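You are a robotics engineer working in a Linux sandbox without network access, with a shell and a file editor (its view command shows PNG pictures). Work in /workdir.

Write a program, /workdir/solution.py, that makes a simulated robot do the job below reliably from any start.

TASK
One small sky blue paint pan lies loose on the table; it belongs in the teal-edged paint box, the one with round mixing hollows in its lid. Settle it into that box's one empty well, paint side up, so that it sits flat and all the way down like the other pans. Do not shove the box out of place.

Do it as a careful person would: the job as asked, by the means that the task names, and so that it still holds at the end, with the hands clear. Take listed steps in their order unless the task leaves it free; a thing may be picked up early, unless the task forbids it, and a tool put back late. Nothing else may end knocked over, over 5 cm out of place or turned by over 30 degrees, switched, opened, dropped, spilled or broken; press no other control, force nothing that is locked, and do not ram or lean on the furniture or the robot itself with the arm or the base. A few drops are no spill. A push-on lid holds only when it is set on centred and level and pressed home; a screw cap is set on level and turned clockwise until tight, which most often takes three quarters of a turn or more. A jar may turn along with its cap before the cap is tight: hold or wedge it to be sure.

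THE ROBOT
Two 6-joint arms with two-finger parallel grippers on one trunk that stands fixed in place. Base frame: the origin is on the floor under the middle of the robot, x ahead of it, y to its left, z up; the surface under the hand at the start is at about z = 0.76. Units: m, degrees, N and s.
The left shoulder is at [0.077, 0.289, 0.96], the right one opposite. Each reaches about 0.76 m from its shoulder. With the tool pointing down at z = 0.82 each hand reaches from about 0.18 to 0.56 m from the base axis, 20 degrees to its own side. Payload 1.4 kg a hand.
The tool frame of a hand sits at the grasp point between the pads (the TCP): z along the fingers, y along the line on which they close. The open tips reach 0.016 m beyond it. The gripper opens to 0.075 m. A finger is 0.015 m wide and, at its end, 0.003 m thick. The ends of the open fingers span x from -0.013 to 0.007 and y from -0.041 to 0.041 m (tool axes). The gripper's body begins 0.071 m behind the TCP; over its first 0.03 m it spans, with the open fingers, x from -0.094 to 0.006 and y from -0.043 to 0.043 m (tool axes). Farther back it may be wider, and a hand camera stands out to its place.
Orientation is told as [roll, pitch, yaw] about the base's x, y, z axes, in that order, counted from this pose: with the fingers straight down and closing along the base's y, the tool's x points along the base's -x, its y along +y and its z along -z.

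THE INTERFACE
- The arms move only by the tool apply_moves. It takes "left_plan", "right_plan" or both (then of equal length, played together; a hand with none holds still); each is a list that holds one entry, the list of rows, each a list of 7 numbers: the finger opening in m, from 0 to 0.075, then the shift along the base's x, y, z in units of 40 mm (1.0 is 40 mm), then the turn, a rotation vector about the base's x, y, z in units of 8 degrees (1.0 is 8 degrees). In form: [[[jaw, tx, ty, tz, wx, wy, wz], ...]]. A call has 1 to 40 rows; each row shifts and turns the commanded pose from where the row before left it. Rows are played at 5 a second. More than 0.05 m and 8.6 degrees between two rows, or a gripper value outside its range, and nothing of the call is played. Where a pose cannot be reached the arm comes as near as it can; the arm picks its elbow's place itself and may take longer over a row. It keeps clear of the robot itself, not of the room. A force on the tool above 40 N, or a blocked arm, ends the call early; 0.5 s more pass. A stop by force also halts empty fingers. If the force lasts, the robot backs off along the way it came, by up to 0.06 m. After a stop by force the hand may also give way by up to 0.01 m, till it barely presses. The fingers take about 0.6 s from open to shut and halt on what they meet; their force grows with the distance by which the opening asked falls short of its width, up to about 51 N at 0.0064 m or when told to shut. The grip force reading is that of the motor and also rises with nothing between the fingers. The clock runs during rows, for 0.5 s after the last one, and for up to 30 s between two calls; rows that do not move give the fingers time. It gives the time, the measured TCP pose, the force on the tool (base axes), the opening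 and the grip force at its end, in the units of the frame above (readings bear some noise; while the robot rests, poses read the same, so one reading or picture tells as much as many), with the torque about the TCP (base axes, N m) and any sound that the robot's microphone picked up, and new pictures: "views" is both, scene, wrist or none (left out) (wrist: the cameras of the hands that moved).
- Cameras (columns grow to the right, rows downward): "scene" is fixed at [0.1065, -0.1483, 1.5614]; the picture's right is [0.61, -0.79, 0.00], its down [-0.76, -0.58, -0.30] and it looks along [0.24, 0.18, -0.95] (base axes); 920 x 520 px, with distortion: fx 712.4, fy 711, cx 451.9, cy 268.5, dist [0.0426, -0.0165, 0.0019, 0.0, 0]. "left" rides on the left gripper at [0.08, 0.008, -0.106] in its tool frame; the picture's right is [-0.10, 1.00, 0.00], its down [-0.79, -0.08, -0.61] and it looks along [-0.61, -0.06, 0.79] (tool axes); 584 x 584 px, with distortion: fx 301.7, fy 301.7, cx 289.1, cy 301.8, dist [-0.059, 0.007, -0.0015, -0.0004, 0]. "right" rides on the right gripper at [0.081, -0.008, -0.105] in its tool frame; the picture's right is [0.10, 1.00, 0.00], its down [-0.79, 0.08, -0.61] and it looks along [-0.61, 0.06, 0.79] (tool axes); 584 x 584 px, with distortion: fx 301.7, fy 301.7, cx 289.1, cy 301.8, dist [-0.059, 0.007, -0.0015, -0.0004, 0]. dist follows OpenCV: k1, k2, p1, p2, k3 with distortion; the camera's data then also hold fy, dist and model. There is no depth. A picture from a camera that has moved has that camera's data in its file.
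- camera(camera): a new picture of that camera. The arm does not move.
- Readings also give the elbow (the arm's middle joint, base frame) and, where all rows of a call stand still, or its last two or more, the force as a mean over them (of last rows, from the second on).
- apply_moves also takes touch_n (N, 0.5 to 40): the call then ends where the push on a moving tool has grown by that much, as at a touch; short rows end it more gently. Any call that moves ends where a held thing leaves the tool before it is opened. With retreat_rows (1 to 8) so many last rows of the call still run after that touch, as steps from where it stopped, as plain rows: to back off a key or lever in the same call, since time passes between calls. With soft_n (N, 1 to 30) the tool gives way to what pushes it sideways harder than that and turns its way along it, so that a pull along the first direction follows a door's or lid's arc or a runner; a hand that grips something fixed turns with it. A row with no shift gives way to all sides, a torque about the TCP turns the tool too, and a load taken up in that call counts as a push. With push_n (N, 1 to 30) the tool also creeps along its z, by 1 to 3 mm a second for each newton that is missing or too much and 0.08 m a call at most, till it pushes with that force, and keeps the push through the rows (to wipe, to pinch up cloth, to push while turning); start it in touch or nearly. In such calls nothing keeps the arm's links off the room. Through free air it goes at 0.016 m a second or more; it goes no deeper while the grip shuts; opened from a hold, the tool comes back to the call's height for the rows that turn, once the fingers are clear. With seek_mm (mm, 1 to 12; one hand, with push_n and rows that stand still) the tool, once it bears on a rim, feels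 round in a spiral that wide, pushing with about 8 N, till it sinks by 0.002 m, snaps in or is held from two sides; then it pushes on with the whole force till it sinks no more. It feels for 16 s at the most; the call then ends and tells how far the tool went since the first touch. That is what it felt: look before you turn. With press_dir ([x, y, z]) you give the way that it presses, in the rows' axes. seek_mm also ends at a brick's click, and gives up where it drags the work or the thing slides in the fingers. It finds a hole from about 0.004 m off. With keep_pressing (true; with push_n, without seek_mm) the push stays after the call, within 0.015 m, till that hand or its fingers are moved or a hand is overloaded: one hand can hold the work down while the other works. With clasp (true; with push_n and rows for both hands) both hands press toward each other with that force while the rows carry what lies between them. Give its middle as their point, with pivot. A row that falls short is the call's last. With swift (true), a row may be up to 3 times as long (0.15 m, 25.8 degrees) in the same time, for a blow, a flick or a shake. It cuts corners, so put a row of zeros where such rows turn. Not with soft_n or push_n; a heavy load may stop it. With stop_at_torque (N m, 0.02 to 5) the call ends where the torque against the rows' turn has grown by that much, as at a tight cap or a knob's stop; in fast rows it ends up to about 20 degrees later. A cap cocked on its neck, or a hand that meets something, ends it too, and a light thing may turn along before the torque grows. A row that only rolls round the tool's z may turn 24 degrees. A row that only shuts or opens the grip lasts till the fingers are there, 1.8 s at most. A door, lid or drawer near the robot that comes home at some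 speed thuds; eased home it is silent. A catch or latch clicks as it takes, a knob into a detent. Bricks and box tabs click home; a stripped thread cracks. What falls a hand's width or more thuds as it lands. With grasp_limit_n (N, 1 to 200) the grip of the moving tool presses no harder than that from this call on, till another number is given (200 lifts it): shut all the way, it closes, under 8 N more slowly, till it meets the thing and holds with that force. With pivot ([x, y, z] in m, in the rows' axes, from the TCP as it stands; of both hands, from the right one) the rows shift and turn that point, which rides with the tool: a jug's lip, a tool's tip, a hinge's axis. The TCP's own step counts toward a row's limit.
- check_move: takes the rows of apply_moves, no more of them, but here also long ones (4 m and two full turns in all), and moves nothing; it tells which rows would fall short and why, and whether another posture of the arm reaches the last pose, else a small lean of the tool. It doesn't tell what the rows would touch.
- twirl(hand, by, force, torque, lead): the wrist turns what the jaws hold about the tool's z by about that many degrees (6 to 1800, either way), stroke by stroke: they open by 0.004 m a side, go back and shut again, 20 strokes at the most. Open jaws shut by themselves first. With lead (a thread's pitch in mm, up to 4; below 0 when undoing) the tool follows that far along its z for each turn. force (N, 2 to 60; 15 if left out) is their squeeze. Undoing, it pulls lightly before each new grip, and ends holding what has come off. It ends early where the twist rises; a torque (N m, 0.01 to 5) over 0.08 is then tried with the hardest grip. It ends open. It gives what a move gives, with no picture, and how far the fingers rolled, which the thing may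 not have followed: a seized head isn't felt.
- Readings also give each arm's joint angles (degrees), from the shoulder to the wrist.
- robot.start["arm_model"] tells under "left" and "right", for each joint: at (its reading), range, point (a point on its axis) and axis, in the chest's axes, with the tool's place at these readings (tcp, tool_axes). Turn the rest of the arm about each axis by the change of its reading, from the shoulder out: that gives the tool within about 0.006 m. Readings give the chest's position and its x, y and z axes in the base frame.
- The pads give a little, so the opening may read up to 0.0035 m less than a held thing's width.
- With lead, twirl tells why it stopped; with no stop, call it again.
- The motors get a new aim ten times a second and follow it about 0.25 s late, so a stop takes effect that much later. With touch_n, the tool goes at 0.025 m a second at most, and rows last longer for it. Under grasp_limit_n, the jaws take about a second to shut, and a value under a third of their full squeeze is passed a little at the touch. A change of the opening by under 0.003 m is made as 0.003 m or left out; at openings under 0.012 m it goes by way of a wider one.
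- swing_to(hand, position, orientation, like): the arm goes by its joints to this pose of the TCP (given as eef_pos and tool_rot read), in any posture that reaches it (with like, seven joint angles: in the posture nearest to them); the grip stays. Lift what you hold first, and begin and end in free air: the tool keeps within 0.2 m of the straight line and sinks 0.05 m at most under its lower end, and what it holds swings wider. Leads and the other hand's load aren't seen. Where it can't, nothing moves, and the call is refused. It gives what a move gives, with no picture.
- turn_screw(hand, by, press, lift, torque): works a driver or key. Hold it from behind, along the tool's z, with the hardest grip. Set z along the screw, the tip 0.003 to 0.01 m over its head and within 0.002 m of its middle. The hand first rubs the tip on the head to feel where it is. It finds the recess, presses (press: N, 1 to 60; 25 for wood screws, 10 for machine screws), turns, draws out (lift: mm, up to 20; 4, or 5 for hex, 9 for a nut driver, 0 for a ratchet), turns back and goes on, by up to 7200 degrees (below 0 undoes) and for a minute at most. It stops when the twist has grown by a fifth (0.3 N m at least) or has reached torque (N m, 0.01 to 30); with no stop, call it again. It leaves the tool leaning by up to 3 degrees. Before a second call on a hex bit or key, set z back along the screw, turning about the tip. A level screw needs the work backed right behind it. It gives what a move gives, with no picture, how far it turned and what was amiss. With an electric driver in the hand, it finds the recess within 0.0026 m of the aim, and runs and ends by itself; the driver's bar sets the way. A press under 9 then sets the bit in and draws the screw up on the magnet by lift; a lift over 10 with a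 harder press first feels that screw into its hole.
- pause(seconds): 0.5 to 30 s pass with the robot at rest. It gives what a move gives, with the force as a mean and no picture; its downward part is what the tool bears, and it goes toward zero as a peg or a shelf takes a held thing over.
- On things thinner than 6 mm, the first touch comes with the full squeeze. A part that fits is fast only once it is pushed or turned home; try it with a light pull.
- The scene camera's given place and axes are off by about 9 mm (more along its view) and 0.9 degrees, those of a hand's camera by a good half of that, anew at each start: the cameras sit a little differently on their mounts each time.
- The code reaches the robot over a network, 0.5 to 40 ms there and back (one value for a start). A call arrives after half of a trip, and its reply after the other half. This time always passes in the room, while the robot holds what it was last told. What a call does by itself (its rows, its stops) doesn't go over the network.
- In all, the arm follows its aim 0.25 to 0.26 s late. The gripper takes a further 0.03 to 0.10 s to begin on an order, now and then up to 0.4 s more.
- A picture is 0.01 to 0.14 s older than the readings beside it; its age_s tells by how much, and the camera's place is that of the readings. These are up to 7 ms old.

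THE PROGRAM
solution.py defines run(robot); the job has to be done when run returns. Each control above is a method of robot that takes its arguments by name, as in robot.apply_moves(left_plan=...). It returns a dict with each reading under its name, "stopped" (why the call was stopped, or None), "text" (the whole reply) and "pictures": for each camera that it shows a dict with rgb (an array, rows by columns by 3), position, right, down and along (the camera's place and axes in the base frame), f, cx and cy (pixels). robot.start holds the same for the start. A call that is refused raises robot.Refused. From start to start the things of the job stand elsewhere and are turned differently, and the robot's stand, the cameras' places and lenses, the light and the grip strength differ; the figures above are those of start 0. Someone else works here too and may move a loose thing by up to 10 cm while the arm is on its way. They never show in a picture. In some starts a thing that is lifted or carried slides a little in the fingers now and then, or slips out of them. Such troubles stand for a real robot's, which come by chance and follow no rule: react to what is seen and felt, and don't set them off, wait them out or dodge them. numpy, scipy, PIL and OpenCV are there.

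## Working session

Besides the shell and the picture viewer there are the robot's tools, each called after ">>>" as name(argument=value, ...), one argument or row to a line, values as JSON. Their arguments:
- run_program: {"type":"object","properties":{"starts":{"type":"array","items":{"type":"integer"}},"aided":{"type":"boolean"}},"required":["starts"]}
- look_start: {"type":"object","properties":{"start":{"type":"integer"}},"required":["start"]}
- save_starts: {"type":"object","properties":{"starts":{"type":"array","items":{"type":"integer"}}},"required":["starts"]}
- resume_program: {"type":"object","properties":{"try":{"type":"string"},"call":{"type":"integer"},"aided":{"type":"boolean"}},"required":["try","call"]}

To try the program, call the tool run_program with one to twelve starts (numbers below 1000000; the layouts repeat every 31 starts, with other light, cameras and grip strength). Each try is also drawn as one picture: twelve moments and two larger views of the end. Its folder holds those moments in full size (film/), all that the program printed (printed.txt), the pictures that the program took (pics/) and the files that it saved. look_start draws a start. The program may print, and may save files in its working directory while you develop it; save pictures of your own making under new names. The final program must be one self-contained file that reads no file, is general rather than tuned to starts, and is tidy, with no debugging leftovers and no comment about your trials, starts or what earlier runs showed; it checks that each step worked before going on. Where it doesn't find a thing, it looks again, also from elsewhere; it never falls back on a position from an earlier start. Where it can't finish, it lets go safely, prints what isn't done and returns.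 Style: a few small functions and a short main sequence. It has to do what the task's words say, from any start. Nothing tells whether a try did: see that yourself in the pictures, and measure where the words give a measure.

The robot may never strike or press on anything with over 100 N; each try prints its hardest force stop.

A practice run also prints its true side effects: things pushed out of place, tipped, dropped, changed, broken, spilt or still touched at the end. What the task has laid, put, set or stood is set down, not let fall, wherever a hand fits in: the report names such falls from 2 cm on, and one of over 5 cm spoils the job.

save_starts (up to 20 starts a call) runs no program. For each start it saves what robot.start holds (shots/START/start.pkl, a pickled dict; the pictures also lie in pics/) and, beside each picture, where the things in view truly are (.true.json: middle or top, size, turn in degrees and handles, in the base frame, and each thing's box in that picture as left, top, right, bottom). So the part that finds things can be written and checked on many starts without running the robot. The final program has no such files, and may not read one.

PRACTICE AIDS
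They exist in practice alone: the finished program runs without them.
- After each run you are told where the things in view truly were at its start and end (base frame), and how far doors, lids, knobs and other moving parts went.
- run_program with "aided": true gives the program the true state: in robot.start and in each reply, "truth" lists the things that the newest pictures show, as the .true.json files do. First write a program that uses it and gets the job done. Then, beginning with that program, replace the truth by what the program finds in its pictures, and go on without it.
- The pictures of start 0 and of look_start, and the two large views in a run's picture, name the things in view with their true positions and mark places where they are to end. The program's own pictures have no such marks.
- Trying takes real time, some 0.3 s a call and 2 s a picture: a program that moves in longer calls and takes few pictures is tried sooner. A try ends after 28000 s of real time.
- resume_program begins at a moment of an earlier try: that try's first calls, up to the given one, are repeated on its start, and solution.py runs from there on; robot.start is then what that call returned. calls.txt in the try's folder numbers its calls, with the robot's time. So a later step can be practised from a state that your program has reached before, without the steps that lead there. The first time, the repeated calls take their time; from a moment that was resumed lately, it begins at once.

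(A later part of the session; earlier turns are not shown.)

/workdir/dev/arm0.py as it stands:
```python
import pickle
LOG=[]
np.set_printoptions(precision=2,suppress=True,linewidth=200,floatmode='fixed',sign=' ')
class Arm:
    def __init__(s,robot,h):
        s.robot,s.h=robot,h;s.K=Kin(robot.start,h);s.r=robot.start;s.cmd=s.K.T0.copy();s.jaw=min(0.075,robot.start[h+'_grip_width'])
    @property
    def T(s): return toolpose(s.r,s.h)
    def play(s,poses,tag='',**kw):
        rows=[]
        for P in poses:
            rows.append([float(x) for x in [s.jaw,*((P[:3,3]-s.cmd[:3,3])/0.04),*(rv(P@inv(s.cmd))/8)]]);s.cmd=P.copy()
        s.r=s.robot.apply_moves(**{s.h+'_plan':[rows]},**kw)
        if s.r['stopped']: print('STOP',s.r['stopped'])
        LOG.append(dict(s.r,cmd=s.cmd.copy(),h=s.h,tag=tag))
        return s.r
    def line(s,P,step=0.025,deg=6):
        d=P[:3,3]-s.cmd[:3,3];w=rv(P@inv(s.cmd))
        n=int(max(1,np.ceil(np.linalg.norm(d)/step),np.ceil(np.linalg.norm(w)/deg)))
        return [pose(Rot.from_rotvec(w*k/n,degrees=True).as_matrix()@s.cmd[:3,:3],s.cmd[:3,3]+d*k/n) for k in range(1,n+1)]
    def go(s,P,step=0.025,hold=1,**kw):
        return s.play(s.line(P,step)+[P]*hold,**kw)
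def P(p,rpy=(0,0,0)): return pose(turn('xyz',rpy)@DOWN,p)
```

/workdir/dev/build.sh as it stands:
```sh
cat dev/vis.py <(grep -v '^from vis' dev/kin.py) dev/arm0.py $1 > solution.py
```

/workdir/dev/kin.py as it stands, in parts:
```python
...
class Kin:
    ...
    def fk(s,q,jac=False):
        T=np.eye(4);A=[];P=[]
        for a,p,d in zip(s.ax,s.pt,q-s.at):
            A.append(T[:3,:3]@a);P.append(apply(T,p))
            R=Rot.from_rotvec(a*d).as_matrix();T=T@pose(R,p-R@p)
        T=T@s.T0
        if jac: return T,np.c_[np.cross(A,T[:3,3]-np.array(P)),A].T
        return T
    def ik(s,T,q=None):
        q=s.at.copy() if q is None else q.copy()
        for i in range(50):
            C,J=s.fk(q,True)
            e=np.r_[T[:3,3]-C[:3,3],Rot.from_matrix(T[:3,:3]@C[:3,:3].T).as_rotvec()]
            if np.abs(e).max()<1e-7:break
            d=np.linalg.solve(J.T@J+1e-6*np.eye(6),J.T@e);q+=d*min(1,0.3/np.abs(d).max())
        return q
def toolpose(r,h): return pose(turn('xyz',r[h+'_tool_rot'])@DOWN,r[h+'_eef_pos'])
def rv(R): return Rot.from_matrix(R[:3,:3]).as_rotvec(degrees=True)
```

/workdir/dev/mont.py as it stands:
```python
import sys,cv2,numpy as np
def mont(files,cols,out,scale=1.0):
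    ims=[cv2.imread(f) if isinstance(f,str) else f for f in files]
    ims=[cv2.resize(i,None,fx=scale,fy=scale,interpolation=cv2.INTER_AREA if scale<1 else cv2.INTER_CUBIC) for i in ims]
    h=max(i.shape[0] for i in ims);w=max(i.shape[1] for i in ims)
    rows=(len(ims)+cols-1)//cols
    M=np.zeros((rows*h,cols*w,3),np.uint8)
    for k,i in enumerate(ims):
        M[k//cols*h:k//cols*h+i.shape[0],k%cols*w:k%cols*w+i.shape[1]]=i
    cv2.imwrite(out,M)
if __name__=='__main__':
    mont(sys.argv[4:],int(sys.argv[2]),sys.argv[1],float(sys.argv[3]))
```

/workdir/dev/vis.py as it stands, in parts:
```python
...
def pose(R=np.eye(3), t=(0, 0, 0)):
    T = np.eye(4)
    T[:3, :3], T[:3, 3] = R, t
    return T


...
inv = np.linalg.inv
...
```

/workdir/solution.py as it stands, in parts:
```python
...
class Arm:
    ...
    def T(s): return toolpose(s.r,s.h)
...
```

View /tmp/a.png

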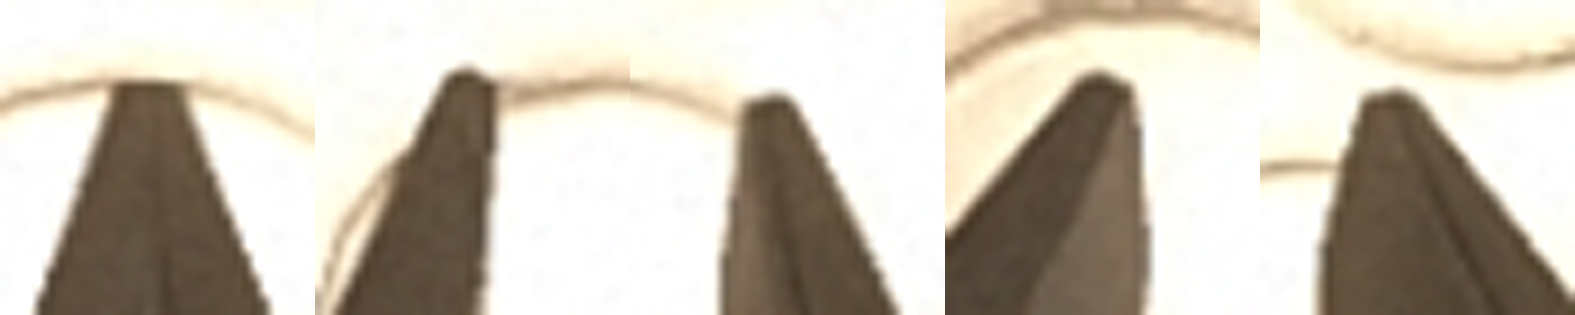

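```bash
cd /workdir; python3 - <<'E'
s=open('dev/arm0.py').read()
s=s.replace("""            rows.append([float(x) for x in [s.jaw,*((P[:3,3]-s.cmd[:3,3])/0.04),*(rv(P@inv(s.cmd))/8)]]);s.cmd=P.copy()
""","""            d=np.round(P[:3,3]-s.cmd[:3,3],4);w=np.round(rv(P@inv(s.cmd)),1)
            rows.append([float(x) for x in [s.jaw,*(d/0.04),*(w/8)]]);s.cmd=pose(Rot.from_rotvec(w,degrees=True).as_matrix()@s.cmd[:3,:3],s.cmd[:3,3]+d)
""").replace("LOG.append(dict(s.r,","LOG.append(dict(s.r,truth=None,text=None,")
open('dev/arm0.py','w').write(s)
E
cat > dev/e4.py <<'E'
def run(robot):
    R=Arm(robot,'right')
    R.jaw=0.015
    W=np.array([t['top'] for t in robot.start['truth'] if 'well' in t['name']][0])+[0,0,0.06]
    G=P(W);R.go(G)
    rng=np.random.default_rng(0)
    db=np.radians([0.3,0.8,0.55,0.55,0.35,0.35])
    def dith(G,a0=2.,n=16,mask=1,tag=''):
        q=R.K.ik(G)
        R.play([R.K.fk(q+mask*db*a0*(1-i/n)*(1 if i%2 else -1)*[1,1,-1,1,1,1]) for i in range(n)]+[G],tag=tag)
    B=[]
    for k in range(15):
        G=P(W+rng.uniform(-0.001,0.001,3));dith(G,tag='full');B.append(R.K.ik(R.cmd)-R.K.ik(R.T))
    bias=np.mean(B,0)
    for a0 in (1.2,2,3):
      for k in range(20):
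        q=R.K.ik(G)+np.radians([0.2,0,0,0.25,0,0])*rng.uniform(-1,1,6)
        dith(R.K.fk(q),a0=a0,n=10,mask=np.array([1,0,0,1,1,0]),tag=f'lat{a0}')
    for a0 in (0.9,1.3):
      for k in range(20):
        dith(P(W+rng.uniform(-0.001,0.001,3)),a0=a0,tag=f'full{a0}')
    q0=R.K.ik(G)
    for j in range(5):
        dith(G)
        for k in range(50):
            q=R.K.ik(R.T)+bias
            d=np.zeros(6);d[j]=db[j]*rng.uniform(0.7,2.2)*np.sign(q0[j]-q[j])
            R.play([R.K.fk(q+d),R.K.fk(q)],tag=f'pulse{j}');LOG[-1]['d']=d
    pickle.dump(LOG,open('log.pkl','wb'))
E
bash dev/build.sh dev/e4.py
```

```text
(no output)
```

>>> run_program(
  starts=[1,2],
  aided=true,
)

```text
start 1: the program ran to its end; ended at 631 s after 371 calls; force stops 0; side effects: none; picture: runs/006_start1/film.png
truly, at the start (base frame, m): used sky blue paint pan middle [0.422, 0.191, 0.764], turned -37.0 degrees; sky blue well of the used paint box top [0.296, -0.099, 0.771], turned -90.0 degrees; used sienna paint pan middle [0.275, -0.08, 0.775], turned -90.0 degrees; used teal paint pan middle [0.296, -0.08, 0.775], turned -90.0 degrees; used sap green paint pan middle [0.275, -0.099, 0.775], turned -90.0 degrees; used rose red paint pan middle [0.316, -0.08, 0.775], turned -90.0 degrees; used umber paint pan middle [0.275, -0.117, 0.775], turned -90.0 degrees; used vermilion paint pan middle [0.316, -0.099, 0.775], turned -90.0 degrees; used indigo paint pan middle [0.296, -0.117, 0.775], turned -90.0 degrees; used sand paint pan middle [0.337, -0.08, 0.775], turned -90.0 degrees; used magenta paint pan middle [0.316, -0.117, 0.775], turned -90.0 degrees; used olive paint pan middle [0.275, -0.136, 0.775], turned -90.0 degrees; used deep yellow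 paint pan middle [0.337, -0.099, 0.775], turned -90.0 degrees; used turquoise paint pan middle [0.296, -0.136, 0.775], turned -90.0 degrees; used lemon yellow paint pan middle [0.337, -0.117, 0.775], turned -90.0 degrees; used paint box middle [0.3, -0.13, 0.771], turned -90.0 degrees
truly, at the end (base frame, m): used sky blue paint pan middle [0.422, 0.191, 0.764], turned -37.0 degrees; sky blue well of the used paint box top [0.296, -0.099, 0.771], turned -90.0 degrees; used teal paint pan middle [0.296, -0.08, 0.775], turned -90.0 degrees; used vermilion paint pan middle [0.316, -0.099, 0.775], turned -90.0 degrees; used rose red paint pan middle [0.316, -0.08, 0.775], turned -90.0 degrees; used indigo paint pan middle [0.296, -0.117, 0.775], turned -90.0 degrees; used sap green paint pan middle [0.275, -0.099, 0.775], turned -90.0 degrees; used magenta paint pan middle [0.316, -0.117, 0.775], turned -90.0 degrees; used sienna paint pan middle [0.275, -0.08, 0.775], turned -90.0 degrees; used umber paint pan middle [0.275, -0.117, 0.775], turned -90.0 degrees; used deep yellow paint pan middle [0.337, -0.099, 0.775], turned -90.0 degrees; used sand paint pan middle [0.337, -0.08, 0.775], turned -90.0 degrees; used turquoise paint pan middle [0.296, -0.136, 0.775], turned -90.0 degrees; used lemon yellow paint pan middle [0.337, -0.117, 0.775], turned -90.0 degrees; used paint box middle [0.3, -0.13, 0.771], turned -90.0 degrees; used crimson paint pan middle [0.316, -0.136, 0.775], turned -90.0 degrees

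start 2: the program ran to its end; ended at 627 s after 371 calls; force stops 0; side effects: none; picture: runs/006_start2/film.png
truly, at the start (base frame, m): used sky blue paint pan middle [0.436, -0.034, 0.764], turned 9.0 degrees; sky blue well of the used paint box top [0.346, -0.099, 0.771], turned -90.0 degrees; used black paint pan middle [0.325, -0.192, 0.775], turned -90.0 degrees; used deep green paint pan middle [0.346, -0.192, 0.775], turned -90.0 degrees; used slate paint pan middle [0.325, -0.173, 0.775], turned -90.0 degrees; used violet paint pan middle [0.366, -0.192, 0.775], turned -90.0 degrees; used cobalt paint pan middle [0.346, -0.173, 0.775], turned -90.0 degrees; used scarlet paint pan middle [0.366, -0.173, 0.775], turned -90.0 degrees; used apricot paint pan middle [0.387, -0.192, 0.775], turned -90.0 degrees; used sepia paint pan middle [0.325, -0.155, 0.775], turned -90.0 degrees; used mint green paint pan middle [0.346, -0.155, 0.775], turned -90.0 degrees; used coral paint pan middle [0.387, -0.173, 0.775], turned -90.0 degrees; used brick red paint pan middle [0.366, -0.155, 0.775], turned -90.0 degrees; used olive paint pan middle [0.325, -0.136, 0.775], turned -90.0 degrees; used turquoise paint pan middle [0.346, -0.136, 0.775], turned -90.0 degrees; used ochre paint pan middle [0.387, -0.155, 0.775], turned -90.0 degrees
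truly, at the end (base frame, m): used sky blue paint pan middle [0.436, -0.034, 0.764], turned 9.0 degrees; sky blue well of the used paint box top [0.346, -0.099, 0.771], turned -90.0 degrees; used indigo paint pan middle [0.346, -0.117, 0.775], turned -90.0 degrees; used vermilion paint pan middle [0.366, -0.099, 0.775], turned -90.0 degrees; used sap green paint pan middle [0.325, -0.099, 0.775], turned -90.0 degrees; used teal paint pan middle [0.346, -0.08, 0.775], turned -90.0 degrees; used magenta paint pan middle [0.366, -0.117, 0.775], turned -90.0 degrees; used umber paint pan middle [0.325, -0.117, 0.775], turned -90.0 degrees; used rose red paint pan middle [0.366, -0.08, 0.775], turned -90.0 degrees; used sienna paint pan middle [0.325, -0.08, 0.775], turned -90.0 degrees; used turquoise paint pan middle [0.346, -0.136, 0.775], turned -90.0 degrees; used paint box middle [0.35, -0.13, 0.771], turned -90.0 degrees; used crimson paint pan middle [0.366, -0.136, 0.775], turned -90.0 degrees; used olive paint pan middle [0.325, -0.136, 0.775], turned -90.0 degrees; used deep yellow paint pan middle [0.387, -0.099, 0.775], turned -90.0 degrees; used lemon yellow paint pan middle [0.387, -0.117, 0.775], turned -90.0 degrees
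```

```bash
cd /workdir; ls runs; cat > /tmp/t.py <<'E'
import sys,pickle,glob
sys.path.insert(0,'dev')
from kin import *
from mont import mont
np.set_printoptions(precision=2,suppress=True,linewidth=250,floatmode='fixed',sign=' ')
ims=[]
for s in [1,2]:
    st=pickle.load(open(f'shots/{s}/start.pkl','rb'));h='right'
    L=pickle.load(open(sorted(glob.glob(f'runs/*_start{s}/log.pkl'))[-1],'rb'))
    K=Kin(st,h)
    for t in ['full','full1.3','full0.9','lat1.2','lat2','lat3']:
        e=np.array([(toolpose(r,h)[:3,3]-r['cmd'][:3,3])*1000 for r in L if r['tag']==t])
        dq=np.degrees([K.ik(r['cmd'])-K.ik(toolpose(r,h)) for r in L if r['tag']==t])
        print(t,e.mean(0),e.std(0),dq.mean(0),dq.std(0))
    for j in range(5):
        im=np.full((300,360,3),255,np.uint8)
        for g in range(0,360,36): cv2.line(im,(g,0),(g,300),(220,220,220))
        for g in range(250,0,-40): cv2.line(im,(0,g),(360,g),(220,220,220) if g<250 else (0,0,0))
        for a,r in zip(L,L[1:]):
            if r['tag']==f'pulse{j}':
                d=np.degrees(r['d'][j]);m=np.degrees(K.ik(toolpose(r,h))-K.ik(toolpose(a,h)))[j]*np.sign(d)
                cv2.circle(im,(int(abs(d)*180),int(250-m*200)),3,(255,0,0) if d>0 else (0,0,255),-1)
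        ims.append(im)
mont(ims,5,'/tmp/a.png')
E
python3 /tmp/t.py
```

```text
003_start0
004_start1
005_start1
006_start1
006_start2
full [-0.65 -0.63 -0.61] [ 0.63  0.35  0.41] [-0.01 -0.05 -0.11 -0.02 -0.09 -0.09] [ 0.06  0.08  0.12  0.11  0.06  0.11]
full1.3 [-0.52 -0.67 -0.44] [ 0.68  0.57  0.42] [ 0.03 -0.02 -0.10 -0.03 -0.04 -0.03] [ 0.07  0.15  0.17  0.12  0.07  0.07]
full0.9 [-0.42 -0.32 -0.30] [ 0.41  0.36  0.54] [-0.02  0.04 -0.13  0.06 -0.05 -0.04] [ 0.07  0.11  0.12  0.15  0.06  0.10]
lat1.2 [-0.19 -0.48 -0.44] [ 0.50  0.36  0.33] [ 0.03 -0.03 -0.08  0.04 -0.03  0.01] [ 0.08  0.04  0.10  0.13  0.07  0.07]
lat2 [-0.29 -0.43 -0.44] [ 0.63  0.52  0.52] [ 0.03 -0.07 -0.04 -0.02  0.00 -0.00] [ 0.09  0.04  0.15  0.17  0.08  0.07]
lat3 [-0.30 -0.29 -0.46] [ 0.76  0.59  0.43] [ 0.02 -0.07 -0.04 -0.00  0.01 -0.02] [ 0.10  0.05  0.13  0.18  0.08  0.11]
full [-0.73 -0.48 -0.27] [ 0.53  0.56  0.60] [-0.01  0.01 -0.11 -0.06 -0.03 -0.03] [ 0.05  0.08  0.12  0.12  0.10  0.13]
full1.3 [-0.66 -0.49 -0.72] [ 0.53  0.36  0.48] [ 0.01  0.01 -0.22  0.12  0.01  0.05] [ 0.04  0.08  0.09  0.09  0.06  0.09]
full0.9 [-0.76 -0.66 -0.77] [ 0.57  0.38  0.70] [ 0.03 -0.00 -0.22  0.08  0.01  0.02] [ 0.05  0.11  0.11  0.12  0.07  0.09]
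lat1.2 [-0.50 -0.40 -0.40] [ 0.47  0.35  0.41] [ 0.01  0.03 -0.16  0.07 -0.00 -0.00] [ 0.05  0.05  0.16  0.15  0.08  0.07]
lat2 [-0.73 -0.54 -0.34] [ 0.51  0.53  0.32] [-0.01  0.04 -0.16  0.01 -0.05 -0.01] [ 0.07  0.05  0.10  0.15  0.07  0.06]
lat3 [-0.50 -0.33 -0.18] [ 0.58  0.49  0.31] [ 0.01  0.06 -0.15  0.04  0.01  0.01] [ 0.07  0.04  0.10  0.12  0.09  0.11]
```

View /tmp/a.png

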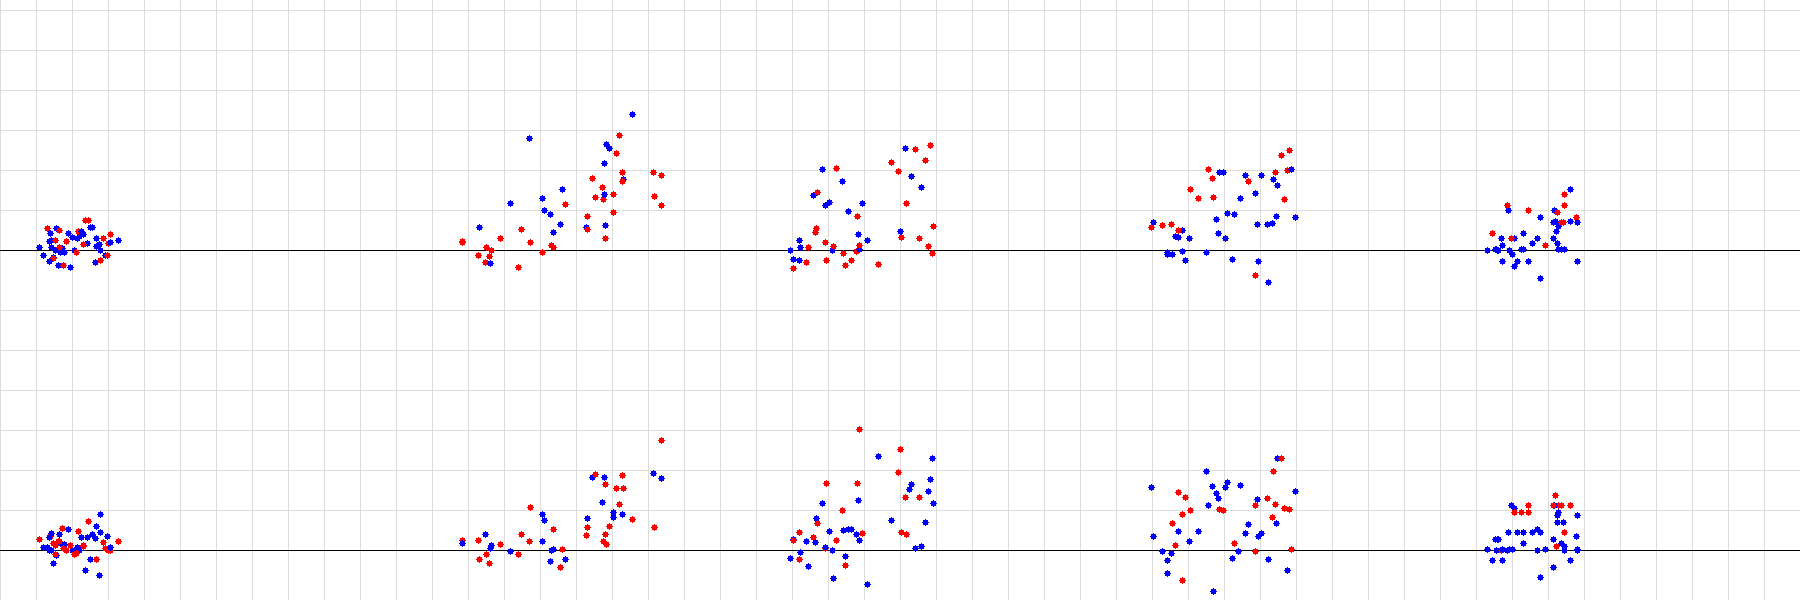

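```bash
cd /workdir; mkdir -p src; cat > src/a_geo.py <<'E'
"""Settle the loose sky blue paint pan into the empty well of the teal-edged paint box.

The arms' readings are too coarse for a well with under a millimetre of play, so the box is the
ruler: its grid of wells gives the true pose of a hand camera, and its white lid shows where the
fingertips are in that camera. The pan is first laid square beside the box, then taken by its
upper half, lowered into the well and checked.

Poses are 4 x 4 matrices. The frame of a hand lies between the ends of its fingers, with z toward
the wrist and the camera on the -x side. The frames of the box and of the pan lie in the middle of
the grid of wells and of the paint, with z up and x along a pan's long side.
"""
import cv2
import numpy as np
from numpy.linalg import inv, norm
from scipy.optimize import least_squares
from scipy.spatial.transform import Rotation

MM = 0.001
TABLE_Z = 0.76

PAN = np.array([16.7, 14.9, 8.0]) * MM
TRAY_HEIGHT = 19.5 * MM
WELL = np.array([18.3, 16.6]) * MM
WELLS = np.array([[(i - 1.5) * 20.5, (j - 3) * 18.6, 0] for i in range(4) for j in range(7)]) * MM
SLOT = np.array([13.3, 2.8]) * MM
SLOTS = np.array([[-51.3, 8.06 * j - 49.8, 0] for j in range(14)]) * MM
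TRAY = np.array([[-64, -75], [55, 87]]) * MM
LID = np.array([[56, -75], [177, 87]]) * MM

TOOL_DOWN = np.diag([-1.0, 1.0, -1.0])
FINGER_END = 16 * MM
TIP_CORNER = np.array([-5.5, 1.7]) * MM
JOINTS = [0, 1, 3, 4, 5, 6]
STICTION = np.radians([0.3, 0.8, -0.55, 0.55, 0.35, 0.35])


class Trouble(Exception):
    """The job cannot go on."""


# ---------------------------------------------------------------- geometry

def pose(rotation=np.eye(3), place=(0, 0, 0)):
    matrix = np.eye(4)
    matrix[:3, :3], matrix[:3, 3] = rotation, place
    return matrix


def shift(x=0.0, y=0.0, z=0.0):
    return pose(place=(x, y, z))


def turn(axes, degrees):
    return pose(Rotation.from_euler(axes, degrees, degrees=True).as_matrix())


def spin(vector):
    """Rotation matrix of a rotation vector in degrees."""
    return Rotation.from_rotvec(vector, degrees=True).as_matrix()


def spin_of(matrix):
    return Rotation.from_matrix(matrix[:3, :3]).as_rotvec(degrees=True)


def yaw_of(frame):
    return np.degrees(np.arctan2(frame[1, 0], frame[0, 0]))


def tilt_of(frame):
    return np.degrees(np.arccos(np.clip(frame[2, 2], -1, 1)))


def levelled(frame):
    return shift(*frame[:3, 3]) @ turn('z', yaw_of(frame))


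def apply(frame, points):
    return np.asarray(points) @ frame[:3, :3].T + frame[:3, 3]


def on_plane(points):
    """Points (x, y) as (x, y, 0)."""
    return np.concatenate([points, np.zeros_like(points[..., :1])], -1)


def pierce(plane, rays):
    """Where rays from the camera meet a plane (a pose in the camera), in the plane's x and y."""
    eye, ways = inv(plane)[:3, 3], rays @ plane[:3, :3]
    return eye[:2] - eye[2] * ways[..., :2] / ways[..., 2:]

E
cat > src/b_vis.py <<'E'

# ---------------------------------------------------------------- pictures

class View:
    """A picture with its lens. Planes and things are given as poses in the camera's frame."""

    def __init__(self, picture):
        self.rgb = np.asarray(picture['rgb'], np.float32)
        self.lens = np.array([[picture['f'], 0, picture['cx']],
                              [0, picture.get('fy', picture['f']), picture['cy']], [0, 0, 1.0]])
        self.dist = np.array(picture.get('dist', np.zeros(5)), float)
        axes = np.column_stack([picture['right'], picture['down'], picture['along']])
        self.pose = pose(Rotation.from_matrix(axes).as_matrix(), picture['position'])

    def project(self, points):
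        ahead = np.maximum(points[..., 2], 1e-4)
        x, y = (np.clip(points[..., k] / ahead, -1.5, 1.5) for k in (0, 1))
        k1, k2, p1, p2, k3 = self.dist
        r = x * x + y * y
        gain = 1 + r * (k1 + r * (k2 + r * k3))
        u = x * gain + 2 * p1 * x * y + p2 * (r + 2 * x * x)
        v = y * gain + p1 * (r + 2 * y * y) + 2 * p2 * x * y
        return np.stack([u, v], -1) * self.lens.diagonal()[:2] + self.lens[:2, 2]

    def colours(self, plane, grid):
        pixels = self.project(apply(plane, on_plane(grid))).astype(np.float32)
        return cv2.remap(self.rgb, pixels, None, cv2.INTER_CUBIC).clip(0, 255)

    def flat(self, plane, low, high, step):
        """A part of a plane as seen from straight above, rows along its x."""
        axes = [np.arange(a, b, step) for a, b in zip(low, high)]
        return self.colours(plane, np.stack(np.meshgrid(*axes, indexing='ij'), -1))

    def place(self, model, rays):
        """The pose that puts points of a model on their rays."""
        pixels = self.project(rays)
        _, r, t = cv2.solvePnP(model, pixels, self.lens, self.dist, flags=cv2.SOLVEPNP_SQPNP)
        r, t = cv2.solvePnPRefineLM(model, pixels, self.lens, self.dist, r, t)
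        return pose(cv2.Rodrigues(r)[0], t.ravel())


def summit(values, near):
    """Place of the peak beside an index, to a fraction of a step."""
    i = near - 3 + values[near - 3:near + 4].argmax()
    a, b, c = values[i - 1:i + 2]
    return i + np.clip(0.5 * (a - c) / min(a - 2 * b + c, -1e-9), -1, 1)


def find_marks(view, box, reach):
    """Wells and teal slots within reach of where the box would have them: rows of (due, seen)."""
    step, low = 0.25 * MM, TRAY[0] - 12 * MM
    white = view.flat(box, low, TRAY[1] + 12 * MM, step).min(2)
    slope_x, slope_y = np.gradient(cv2.GaussianBlur(white, (0, 0), 1.0 if reach < 3 * MM else 2.5))
    marks = []
    for places, size, span in ((WELLS, WELL, reach), (SLOTS, SLOT, min(reach, 3.5 * MM))):
        a, b = np.round((size - 0.3 * MM) / 2 / step).astype(int)
        ex, ey = cv2.blur(slope_x, (int(1.2 * b) | 1, 1)), cv2.blur(slope_y, (1, int(1.2 * a) | 1))
        sides = np.stack([-np.roll(ex, a, 0), np.roll(ex, -a, 0), -np.roll(ey, b, 1), np.roll(ey, -b, 1)])
        score, n = np.maximum(sides, 0).prod(0), int(span / step)
        for due in places:
            i, j = np.round((due[:2] - low) / step).astype(int) - n
            patch = score[i:i + 2 * n + 1, j:j + 2 * n + 1]
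            i, j = np.add((i, j), np.unravel_index(patch.argmax(), patch.shape))
            if sides[:, i, j].min() > 1.5:
                x = (summit(sides[0, :, j], i) + summit(sides[1, :, j], i)) / 2
                y = (summit(sides[2, i], j) + summit(sides[3, i], j)) / 2
                marks.append([due, on_plane(low + step * np.array([x, y]))])
    return np.reshape(marks, (-1, 2, 3))


def fit_box(view, box, reaches=(7, 4, 1.5, 1.5)):
    """Refine a pose of the box. Gives it with the number of marks that agree, 0 if it is no fit."""
    for reach in reaches:
        marks = find_marks(view, box, reach * MM)
        if len(marks) >= 12:
            _, agree = cv2.findHomography(marks[:, 0, :2] / MM, marks[:, 1, :2] / MM, cv2.RANSAC,
                                          1.2 if reach > 3 else 0.5)
            marks = marks[agree.ravel() > 0]
        slots = (marks[:, 0, 0] == SLOTS[0, 0]).sum()
        if len(marks) - slots < 10:
            return box, 0
        box = view.place(marks[:, 0].copy(), apply(box, marks[:, 1]))
    close = np.median(norm(marks[:, 0] - marks[:, 1], axis=1)) < 0.4 * MM
    return box, len(marks) if close and slots >= 6 else 0


def framed_spots(view, level):
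    """Middles of the pan-sized patches on a plane that are framed in white."""
    low = np.array([0.05, -0.6])
    white = cv2.GaussianBlur(view.flat(level, low, (0.8, 0.6), MM).min(2), (0, 0), 0.6)
    frame = cv2.morphologyEx(white, cv2.MORPH_CLOSE, np.ones((29, 29)))
    ridge = cv2.morphologyEx(white, cv2.MORPH_TOPHAT, np.ones((7, 7)))
    inside = (frame > 100) & (white < 0.85 * frame) & (ridge < 0.2 * frame)
    room = cv2.GaussianBlur(cv2.distanceTransform(inside.astype(np.uint8), cv2.DIST_L2, 5), (0, 0), 2)
    return low + MM * np.argwhere((room == cv2.dilate(room, np.ones((15, 15)))) & (room > 4) & (room < 10))


def grow_grid(spots, seed):
    """The spots that form a regular grid with the seed, and their rows and columns in it."""
    far = norm(spots - seed, axis=1)
    near = spots[(far > 13 * MM) & (far < 24 * MM)] - seed
    if len(near) < 3:
        return spots[:0], None
    aside = near @ [-near[0, 1], near[0, 0]]
    k = np.abs(aside).argmax()
    index = (spots - seed) @ np.linalg.pinv([near[0], near[k] * np.sign(aside[k])])
    lifted = np.column_stack([spots, np.ones(len(spots))])
    for radius in (0.035, 0.055, 0.08, 0.14):
        whole = np.round(index).astype(int)
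        good = (np.abs(index - whole).max(1) < 0.22) & (far < radius)
        if good.sum() < 6 or len(np.unique(whole[good], axis=0)) < 0.9 * good.sum():
            return spots[:0], None
        index = lifted @ np.linalg.lstsq(lifted[good], whole[good], rcond=None)[0]
    return spots[good], whole[good]


def box_guesses(view, rays, index):
    """A pose of the box for each way in which a grid of spots can be laid on its wells."""
    for _ in range(4):
        index = index @ [[0, 1], [-1, 0]]
        for offset in np.ndindex(8, 14):
            own = index - index.min(0) + offset - (4, 7)
            fits = ((own >= 0) & (own < (4, 7))).all(1)
            if fits.sum() >= max(10, 0.85 * len(own)):
                yield view.place(WELLS[own[fits] @ [7, 1]], rays[fits])


def search_box(view):
    """Look all over the table for the box that has both the wells and the row of teal slots."""
    level = inv(view.pose) @ shift(z=TABLE_Z + TRAY_HEIGHT)
    spots, fits = framed_spots(view, level), [(None, 0)]
    while len(spots) >= 10:
        grid, index = max((grow_grid(spots, seed) for seed in spots), key=lambda g: len(g[0]))
        if len(grid) < 10:
            break
        guesses = box_guesses(view, apply(level, on_plane(grid)), index)
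        fits += [fit_box(view, guess, (4, 1.5, 1.5)) for guess in guesses]
        spots = spots[norm(spots[:, None] - grid, axis=2).min(1) > 0.03]
    return max(fits, key=lambda fit: fit[1])


def find_empty_well(view, box):
    """Number of the one well that shows shaded white plastic and no paint, or None."""
    paints = np.array([np.median(view.flat(box, w - 6 * MM, w + 6 * MM, MM), (0, 1)) for w in WELLS[:, :2]])
    paints /= np.percentile(view.flat(box, *TRAY, 2 * MM), 80, (0, 1))
    light, dark = paints.max(1), paints.min(1)
    bare = np.minimum.reduce([dark - 0.3, 0.85 - dark, 0.5 - (light - dark) / light])
    second, best = np.argsort(bare)[-2:]
    return int(best) if bare[best] > max(bare[second], 0) + 0.03 else None


def find_fingertip(view, near):
    """Ray to the end of a dark finger before a white ground, beside the point where it is due."""
    step, reach = 0.1 * MM, 22 * MM
    plane = pose(near[:3, :3] @ spin([0, -32, 0]), near[:3, 3])
    light = view.flat(plane, (-reach, -reach), (reach, reach), step).mean(2)
    dark = (light < np.percentile(light, [2, 80]).mean()).astype(np.uint8)
    dark = cv2.morphologyEx(dark, cv2.MORPH_OPEN, cv2.getStructuringElement(cv2.MORPH_ELLIPSE, (17, 17)))
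    count, labels = cv2.connectedComponents(dark)
    if count < 2:
        return None
    finger = np.argwhere(labels == 1 + np.bincount(labels[-60:].ravel(), minlength=2)[1:].argmax())
    end = finger[:, 0].min()
    tip = finger[finger[:, 0] < end + 12]
    if end < 10 or np.ptp(tip[:, 1]) > 55 or np.ptp(finger[:, 0]) < 40:
        return None
    return apply(plane, [end * step - reach, tip[:, 1].mean() * step - reach, 0])


def sky_blue(rgb):
    hue, saturation, value = cv2.split(cv2.cvtColor(rgb / 255, cv2.COLOR_RGB2HSV))
    least_hue = np.where(value > 0.93, 176, 194)
    return (hue > least_hue) & (hue < 222) & (saturation > 0.3) & (value > 0.42)


def blue_patches(view, plane, low, high):
    """Poses of the sky blue patches on a plane that have about the outline of the pan."""
    step = 0.7 * MM
    mask = sky_blue(view.flat(plane, low, high, step)).astype(np.uint8)
    mask = cv2.morphologyEx(mask, cv2.MORPH_OPEN, np.ones((5, 5)))
    for outline in cv2.findContours(mask.T.copy(), cv2.RETR_EXTERNAL, cv2.CHAIN_APPROX_NONE)[0]:
        middle, (a, b), angle = cv2.minAreaRect(outline)
        if 9 * MM < min(a, b) * step and max(a, b) * step < 27 * MM and cv2.contourArea(outline) > 0.65 * a * b:
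            yield plane @ shift(*(np.add(low, step * np.array(middle)))) @ turn('z', angle + 90 * (a < b))


def paint_edge(view, pan, reach):
    """Rays to points on the four edges of the paint, and the outward normals there."""
    normals = np.repeat([[1, 0], [0, 1], [-1, 0], [0, -1]], 7, 0)
    along = normals @ [[0, 1], [-1, 0]] * np.tile(np.linspace(-0.28, 0.28, 7), 4)[:, None]
    due, offsets = (normals / 2 + along) * PAN[:2], np.linspace(-reach, reach, 31)
    colours = view.colours(pan, due[:, None] + normals[:, None] * offsets[:, None])
    blue = colours[..., 2] - colours[..., 0]
    inner, outer = blue[:, :4].mean(1, keepdims=True), blue[:, -4:].mean(1, keepdims=True)
    share = np.clip(0.5 + 3 * ((blue - outer) / np.maximum(inner - outer, 1) - 0.5), 0, 1)
    points = due + normals * (share.mean(1, keepdims=True) - 0.5) * 31 / 15 * reach
    clear = (inner - outer > np.maximum(35, 0.4 * inner)).ravel()
    return apply(pan, on_plane(points[clear])), normals[clear]


def fit_pan(view, guess, height_doubt, tilt_doubt=0.01):
    """Refine a pose of the pan from the outline of its paint. Gives it with the misfit."""
    doubt = np.array([0.02, 0.02, height_doubt, tilt_doubt, tilt_doubt, 30])

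    def moved(x):
        return guess @ pose(spin(x[3:] * doubt[3:]), x[:3] * doubt[:3])

    def gaps(x):
        return (pierce(moved(x), rays) * normals).sum(1) - np.abs(normals) @ PAN[:2] / 2

    x = np.zeros(6)
    for reach in (3.0, 2.0, 1.5, 1.5):
        rays, normals = paint_edge(view, moved(x), reach * MM)
        if len(rays) < 16:
            return guess, np.inf
        x = least_squares(lambda x: np.r_[gaps(x) / (0.15 * MM), x], x, loss='soft_l1').x
    return moved(x), np.abs(gaps(x)).mean()

E
cat > src/c_arm.py <<'E'

# ---------------------------------------------------------------- an arm

class Arm:
    """One arm, with its own idea of where the box is and how far its hand is askew."""

    def __init__(self, robot, side, box):
        self.robot, self.side, self.box, self.reading = robot, side, box, robot.start
        model = robot.start['arm_model'][side]
        chest = pose(np.transpose(robot.start['chest axes']), robot.start['chest position'])
        axes = np.array(model['axis'])[JOINTS] @ chest[:3, :3].T
        self.axes, self.pivots = axes / norm(axes, axis=1)[:, None], apply(chest, model['point'])[JOINTS]
        self.zero, self.limits = np.radians(model['at'])[JOINTS], np.radians(model['range'])[JOINTS]
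        self.at_zero = self.read()
        self.order = self.at_zero @ shift(z=FINGER_END)
        self.eye = inv(self.at_zero) @ View(robot.start['pictures'][side]).pose
        self.askew = np.eye(3)
        self.sag = np.zeros(3)
        self.jaw = min(self.opening(), 0.075)
        self.sees_box = False

    def read(self):
        """The hand's pose as the motors have it."""
        tool = shift(*self.reading[self.side + '_eef_pos']) @ turn('xyz', self.reading[self.side + '_tool_rot'])
        return tool @ shift(z=-FINGER_END)

    def opening(self):
        return self.reading[self.side + '_grip_width']

    def bearing(self, hand):
        """The arm's plane, with which the errors of its joints swing round."""
        x, y, _ = apply(hand, [0.044, 0, 0.15]) - self.pivots[0]
        return spin([0, 0, np.degrees(np.arctan2(y, x))])

    def hand(self):
        """The hand's pose, turned as the pictures of the box have shown it to be."""
        read = self.read()
        plane = self.bearing(read)
        return pose(plane @ self.askew @ plane.T @ read[:3, :3], read[:3, 3])

    def as_read(self, hand):
        plane = self.bearing(hand)
        return pose(plane @ self.askew.T @ plane.T @ hand[:3, :3], hand[:3, 3])

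    def forward(self, angles):
        """The hand's pose and its Jacobian at these joint angles."""
        frame, axes, pivots = np.eye(4), [], []
        for axis, pivot, angle in zip(self.axes, self.pivots, angles - self.zero):
            axes.append(frame[:3, :3] @ axis)
            pivots.append(apply(frame, pivot))
            rotation = cv2.Rodrigues(axis * angle)[0]
            frame = frame @ pose(rotation, pivot - rotation @ pivot)
        hand = frame @ self.at_zero
        return hand, np.hstack([np.cross(axes, hand[:3, 3] - pivots), axes]).T

    def angles(self, hand):
        """Joint angles that give a read pose, or None."""
        angles = self.zero.copy()
        for _ in range(40):
            now, jacobian = self.forward(angles)
            gap = np.r_[hand[:3, 3] - now[:3, 3], np.radians(spin_of(hand @ inv(now)))]
            if norm(gap) < 1e-6:
                return angles
            step = np.linalg.solve(jacobian.T @ jacobian + 1e-6 * np.eye(6), jacobian.T @ gap)
            angles += step * min(1, 0.3 / np.abs(step).max())
        return None

    def leeway(self, hand):
        """Degrees that the joints have left at a pose; below 0 if it is out of reach."""
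        angles = self.angles(self.as_read(hand))
        if angles is None:
            return -90.0
        room = np.degrees(np.minimum(angles - self.limits[:, 0], self.limits[:, 1] - angles))
        return min(room.min(), np.degrees(angles[2]) - 35)

    def play(self, path, **options):
        """Play one row for each read pose of the hand, in the steps that the robot can take."""
        rows = []
        for hand in path:
            tool = hand @ shift(z=FINGER_END)
            step = np.round(tool[:3, 3] - self.order[:3, 3], 4)
            twist = np.round(spin_of(tool @ inv(self.order)), 1)
            self.order = pose(spin(twist) @ self.order[:3, :3], self.order[:3, 3] + step)
            rows.append([float(v) for v in (self.jaw, *step / 0.04, *twist / 8)])
        for first in range(0, len(rows), 40):
            self.reading = self.robot.apply_moves(**{self.side + '_plan': [rows[first:first + 40]]}, **options)
            if self.reading['stopped']:
                self.order = self.read() @ shift(z=FINGER_END)
                note('STOP', self.reading['stopped'])
                return False
        return True

    def line(self, goal, pace):
        start, end = self.order @ shift(z=-FINGER_END), shift(*-self.sag) @ self.as_read(goal)
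        a, b = (Rotation.from_matrix(p[:3, :3]).as_euler('xyz', degrees=True) for p in (start, end))
        rows = int(max(norm(end[:3, 3] - start[:3, 3]) / pace, np.abs(b - a).sum() / 7)) + 1
        return [shift(*(start + (end - start) * t)[:3, 3]) @ turn('xyz', a + (b - a) * t)
                for t in np.arange(1, rows + 1) / rows]

    def move(self, goal, pace=0.025):
        path = self.line(goal, pace)
        return self.play(path + path[-1:])

    def ease(self, goal, pace=0.005, free=True):
        """Go to a pose with a faint, fading shiver, which frees the joints of their friction."""
        path = self.line(goal, pace)
        sizes = np.r_[np.ones(len(path)), np.linspace(1.1, 0.3, 12), 0]
        path += path[-1:] * 13
        angles = self.angles(path[-1])
        if angles is None:
            raise Trouble(f'the {self.side} arm does not reach')
        shiver = self.forward(angles)[1] @ STICTION
        shivers = np.outer(sizes * (-1) ** np.arange(len(sizes), 0, -1), shiver)
        done = self.play([pose(spin(np.degrees(s[3:])) @ p[:3, :3], p[:3, 3] + s[:3]) for p, s in zip(path, shivers)])
        if done and free:
            self.sag += 0.4 * (self.read()[:3, 3] - goal[:3, 3])
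        return done

    def set_jaw(self, opening, **options):
        self.jaw = opening
        return self.play([self.order @ shift(z=-FINGER_END)] * 3, **options)

    def table(self):
        return self.box[2, 3] - TRAY_HEIGHT

    def look(self):
        """Take a picture; if it shows the box, correct the idea of the hand and the box by it."""
        self.reading = self.robot.camera(camera=self.side)
        view = View(self.reading['pictures'][self.side])
        view.pose = self.hand() @ self.eye
        box, marks = max(fit_box(view, inv(view.pose) @ self.box), search_box(view), key=lambda fit: fit[1])
        self.sees_box = marks >= 22
        if self.sees_box:
            read, plane = self.read(), self.bearing(self.read())
            if abs(yaw_of(inv(self.box) @ read @ self.eye @ box)) > 14:
                self.box = levelled(view.pose @ box)
            self.askew = plane.T @ (self.box @ inv(read @ self.eye @ box))[:3, :3] @ plane
            view.pose = self.hand() @ self.eye
            self.box = view.pose @ box
        note('look', self.side, marks, 'hand', self.hand()[:3, 3] / MM, spin_of(self.hand()), 'box', self.box[:3, 3] / MM, 'askew', spin_of(self.askew))
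        return view

E
cat > src/z_dev.py <<'E'

import pickle as _pickle
np.set_printoptions(precision=2, suppress=True, linewidth=250, floatmode='fixed')
_LOG = []
def note(*a):
    print(f'[{len(_LOG)}]', *[f'{x:.2f}' if isinstance(x, (float, np.floating)) else x for x in a], file=_OUT, flush=True)
def keep(**kw):
    _LOG[-1].update(kw)
class _Spy:
    def __init__(s, robot):
        s._r = robot; s.start = robot.start; s.Refused = robot.Refused; s.last = None
    def __getattr__(s, name):
        def call(**kw):
            r = getattr(s._r, name)(**kw)
            _LOG.append(dict(r, call=name, args=kw))
            for t in (r.get('truth') or []) if r.get('pictures') else []:
                if t['name'] == 'used sky blue paint pan':
                    k = (t['centre'], t['yaw'], t['tilt'])
                    if k != s.last: note('      TRUE', *k)
                    s.last = k
            return r
        return call
_run = run
def run(robot):
    global _OUT
    _OUT = open('notes.txt', 'w')
    try:
        _run(_Spy(robot))
    finally:
        _pickle.dump([robot.start] + _LOG, open('log.pkl', 'wb'))
E
cat > src/d_job.py <<'E'

# ---------------------------------------------------------------- the steps of the job

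def first_sight(robot):
    sights = []
    for name in ('scene', 'left', 'right'):
        view = View(robot.start['pictures'][name])
        box, marks = search_box(view)
        if marks >= 22:
            sights.append(levelled(view.pose @ box))
    box = sights[0]
    box[2, 3] = TABLE_Z + TRAY_HEIGHT
    return box


def park(arm):
    here = arm.hand()
    if here[2, 3] < TABLE_Z + 0.1:
        arm.move(shift(z=TABLE_Z + 0.12 - here[2, 3]) @ here)
    arm.move(shift(0.27, 0.33 * np.sign(arm.pivots[0, 1]), TABLE_Z + 0.19))


def learn_fingertips(arm):
    """Find where the camera sits on the hand, from the fingertips seen before the white lid."""
    arm.jaw = 0.06
    for distance in (0.12, 0.06, 0.06, 0.05, 0.07):
        lid = apply(arm.box, on_plane(LID.mean(0)))
        toward = yaw_of(arm.bearing(shift(*lid)))
        poses = [shift(*lid) @ turn('z', yaw) @ turn('y', -lean) @ shift(-0.53 * distance, 0, 0.85 * distance)
                 for yaw, lean in ((0, 0), (toward, 10), (toward, 20), (toward, 28))]
        arm.ease(next((p for p in poses if arm.leeway(p) > 3), poses[-1]), 0.025)
        view = arm.look()
        if distance > 0.1:
            continue
        half = arm.opening() / 2 + TIP_CORNER[1]
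        corners = [inv(arm.eye) @ shift(TIP_CORNER[0], y) for y in (-half, half)]
        rays = [find_fingertip(view, corner) for corner in corners]
        if rays[0] is None or rays[1] is None:
            note('no tips', rays)
            continue
        a, b = np.array(rays) @ arm.eye[:3, :3].T
        (s, t), misfit = np.linalg.lstsq(np.column_stack([-a, b]), [0, 2 * half, 0], rcond=None)[:2]
        place = (TIP_CORNER[0], 0, 0) - (s * a + t * b) / 2
        note('eye', place / MM, np.sqrt(misfit) / MM)
        if np.sqrt(misfit) < 2.5 * MM and norm(place - arm.eye[:3, 3]) < 0.035:
            arm.box = shift(*arm.hand()[:3, :3] @ (place - arm.eye[:3, 3])) @ arm.box
            arm.eye[:3, 3] = place
            return
    raise Trouble('the fingertips could not be made out')


def true_pan(robot):
    for name in ('scene', 'left', 'right'):
        for t in robot.camera(camera=name)['truth']:
            if t['name'] == 'used sky blue paint pan':
                return shift(*t['centre']) @ shift(z=4 * MM) @ turn('z', t['yaw'] + 90)


def see_pan(arm, near, reach=0.03):
    view = arm.look()
    plane = inv(view.pose) @ shift(*near[:2, 3], arm.table() + PAN[2])
    for guess in blue_patches(view, plane, (-reach, -reach), (reach, reach)):
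        free, m2 = fit_pan(view, guess, 0.02)
        pan, misfit = fit_pan(view, guess, 1e-5)
        keep(pan=pan, free=free, cam=view.pose, eye=arm.eye.copy(), sees=arm.sees_box)
        note('pan', (view.pose @ pan)[:3, 3] / MM, yaw_of(view.pose @ pan), misfit / MM, 'free', (inv(pan) @ free)[:3, 3] / MM, m2 / MM)
        if m2 < 0.3 * MM:
            return view.pose @ (pan if arm.sees_box else free)


def experiment(robot, arm, well):
    pan = true_pan(robot)
    arm.jaw = 0.032
    grip = max((turn('z', k) for k in (0, 180)), key=lambda g: arm.leeway(pan @ g))
    arm.move(shift(z=0.06) @ pan @ grip)
    arm.move(shift(z=0.03) @ pan @ grip)
    arm.set_jaw(arm.jaw)
    pan = true_pan(robot)
    for height in (0.04, 0.02, 0.004, -0.004, -0.004):
        grip = max((turn('z', k) for k in (0, 180)), key=lambda g: arm.leeway(pan @ g))
        arm.ease(shift(z=height) @ pan @ grip)
        pan = see_pan(arm, pan)
        note('pan in hand', (inv(arm.hand()) @ pan)[:3, 3] / MM, spin_of(inv(arm.hand()) @ pan))
    arm.set_jaw(0.0, grasp_limit_n=20)
    note('grip', arm.opening() / MM, arm.reading[arm.side + '_grip_force'])
    pan = see_pan(arm, pan)
    held = min((inv(arm.hand()) @ pan @ turn('z', k) for k in (0, 180)), key=lambda h: abs(yaw_of(h)))
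    note('held', held[:3, 3] / MM, spin_of(held))

    def check():
        view = arm.look()
        a, m = fit_pan(view, inv(arm.eye) @ held, 1e-5)
        b, m2 = fit_pan(view, inv(arm.eye) @ held, 0.01, 10)
        keep(pan=a, cam=view.pose, eye=arm.eye.copy())
        a, b = arm.eye @ a, arm.eye @ b
        e = inv(arm.box @ shift(*WELLS[well])) @ arm.hand() @ a
        note('  now', a[:3, 3] / MM, m / MM, 'free', b[:3, 3] / MM, spin_of(b), m2 / MM, 'IN WELL', e[:3, 3] / MM, spin_of(e), arm.opening() / MM)
        return e
    arm.move(shift(z=0.035) @ arm.hand(), 0.008)
    check()
    for height in (20, 13, 10, 10, 10, 10, 10, 10):
        arm.ease(arm.box @ shift(*WELLS[well]) @ shift(z=height * MM) @ inv(held), 0.01)
        e = check()
        if height == 10 and np.abs(e[:2, 3]).max() < 0.4 * MM:
            break
    arm.ease(arm.box @ shift(*WELLS[well]) @ shift(z=held[2, 3]) @ inv(held), 0.001, free=False)
    check()
    arm.set_jaw(0.021)
    check()
    arm.ease(shift(z=0.012) @ arm.hand(), 0.003)
    arm.set_jaw(0.04)
    arm.look()
    arm.move(shift(z=0.04) @ arm.hand())
    arm.look()


def run(robot):
    box = first_sight(robot)
    left, right = Arm(robot, 'left', box), Arm(robot, 'right', box)
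    view = right.look()
    well = find_empty_well(view, inv(view.pose) @ right.box)
    note('well', well)
    park(left)
    learn_fingertips(right)
    experiment(robot, right, 12)
E
cat > dev/mk.sh <<'E'
cd /workdir; cat src/a_geo.py src/b_vis.py src/c_arm.py src/d_job.py $1 src/z_dev.py > solution.py
E
bash dev/mk.sh; python3 - <<'E'
import pickle,sys,time
sys.path.insert(0,'/workdir')
from solution import *
o=[]
for s in range(40):
    st=pickle.load(open(f'/workdir/shots/{s}/start.pkl','rb'))
    for c in ['scene','right']:
        v=View(st['pictures'][c]);b,n=search_box(v)
        o.append((n,find_empty_well(v,b) if n else '-'))
print(o)
E
```

```text
[(31, 12), (39, 9), (36, 12), (41, None), (40, 12), (38, 12), (28, None), (40, None), (42, 12), (40, None), (29, None), (42, 24), (40, None), (39, None), (32, None), (41, 12), (42, 24), (41, None), (42, 12), (41, None), (22, 16), (41, None), (35, None), (41, None), (38, 22), (39, 9), (24, None), (39, 24), (0, '-'), (40, None), (42, 12), (41, 9), (0, '-'), (38, None), (42, 12), (42, None), (37, 12), (42, None), (38, None), (42, None), (42, 12), (40, 12), (41, None), (42, 12), (42, 12), (41, None), (39, 24), (41, None), (26, None), (41, None), (33, 12), (41, None), (39, 24), (42, None), (22, 12), (42, None), (33, 12), (40, 12), (35, 12), (41, None), (34, 12), (41, None), (31, None), (37, None), (24, 12), (42, None), (40, 24), (41, 23), (0, '-'), (41, None), (33, 12), (37, None), (0, '-'), (38, None), (42, 12), (37, 12), (33, 12), (42, None), (42, None), (41, None)]
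```

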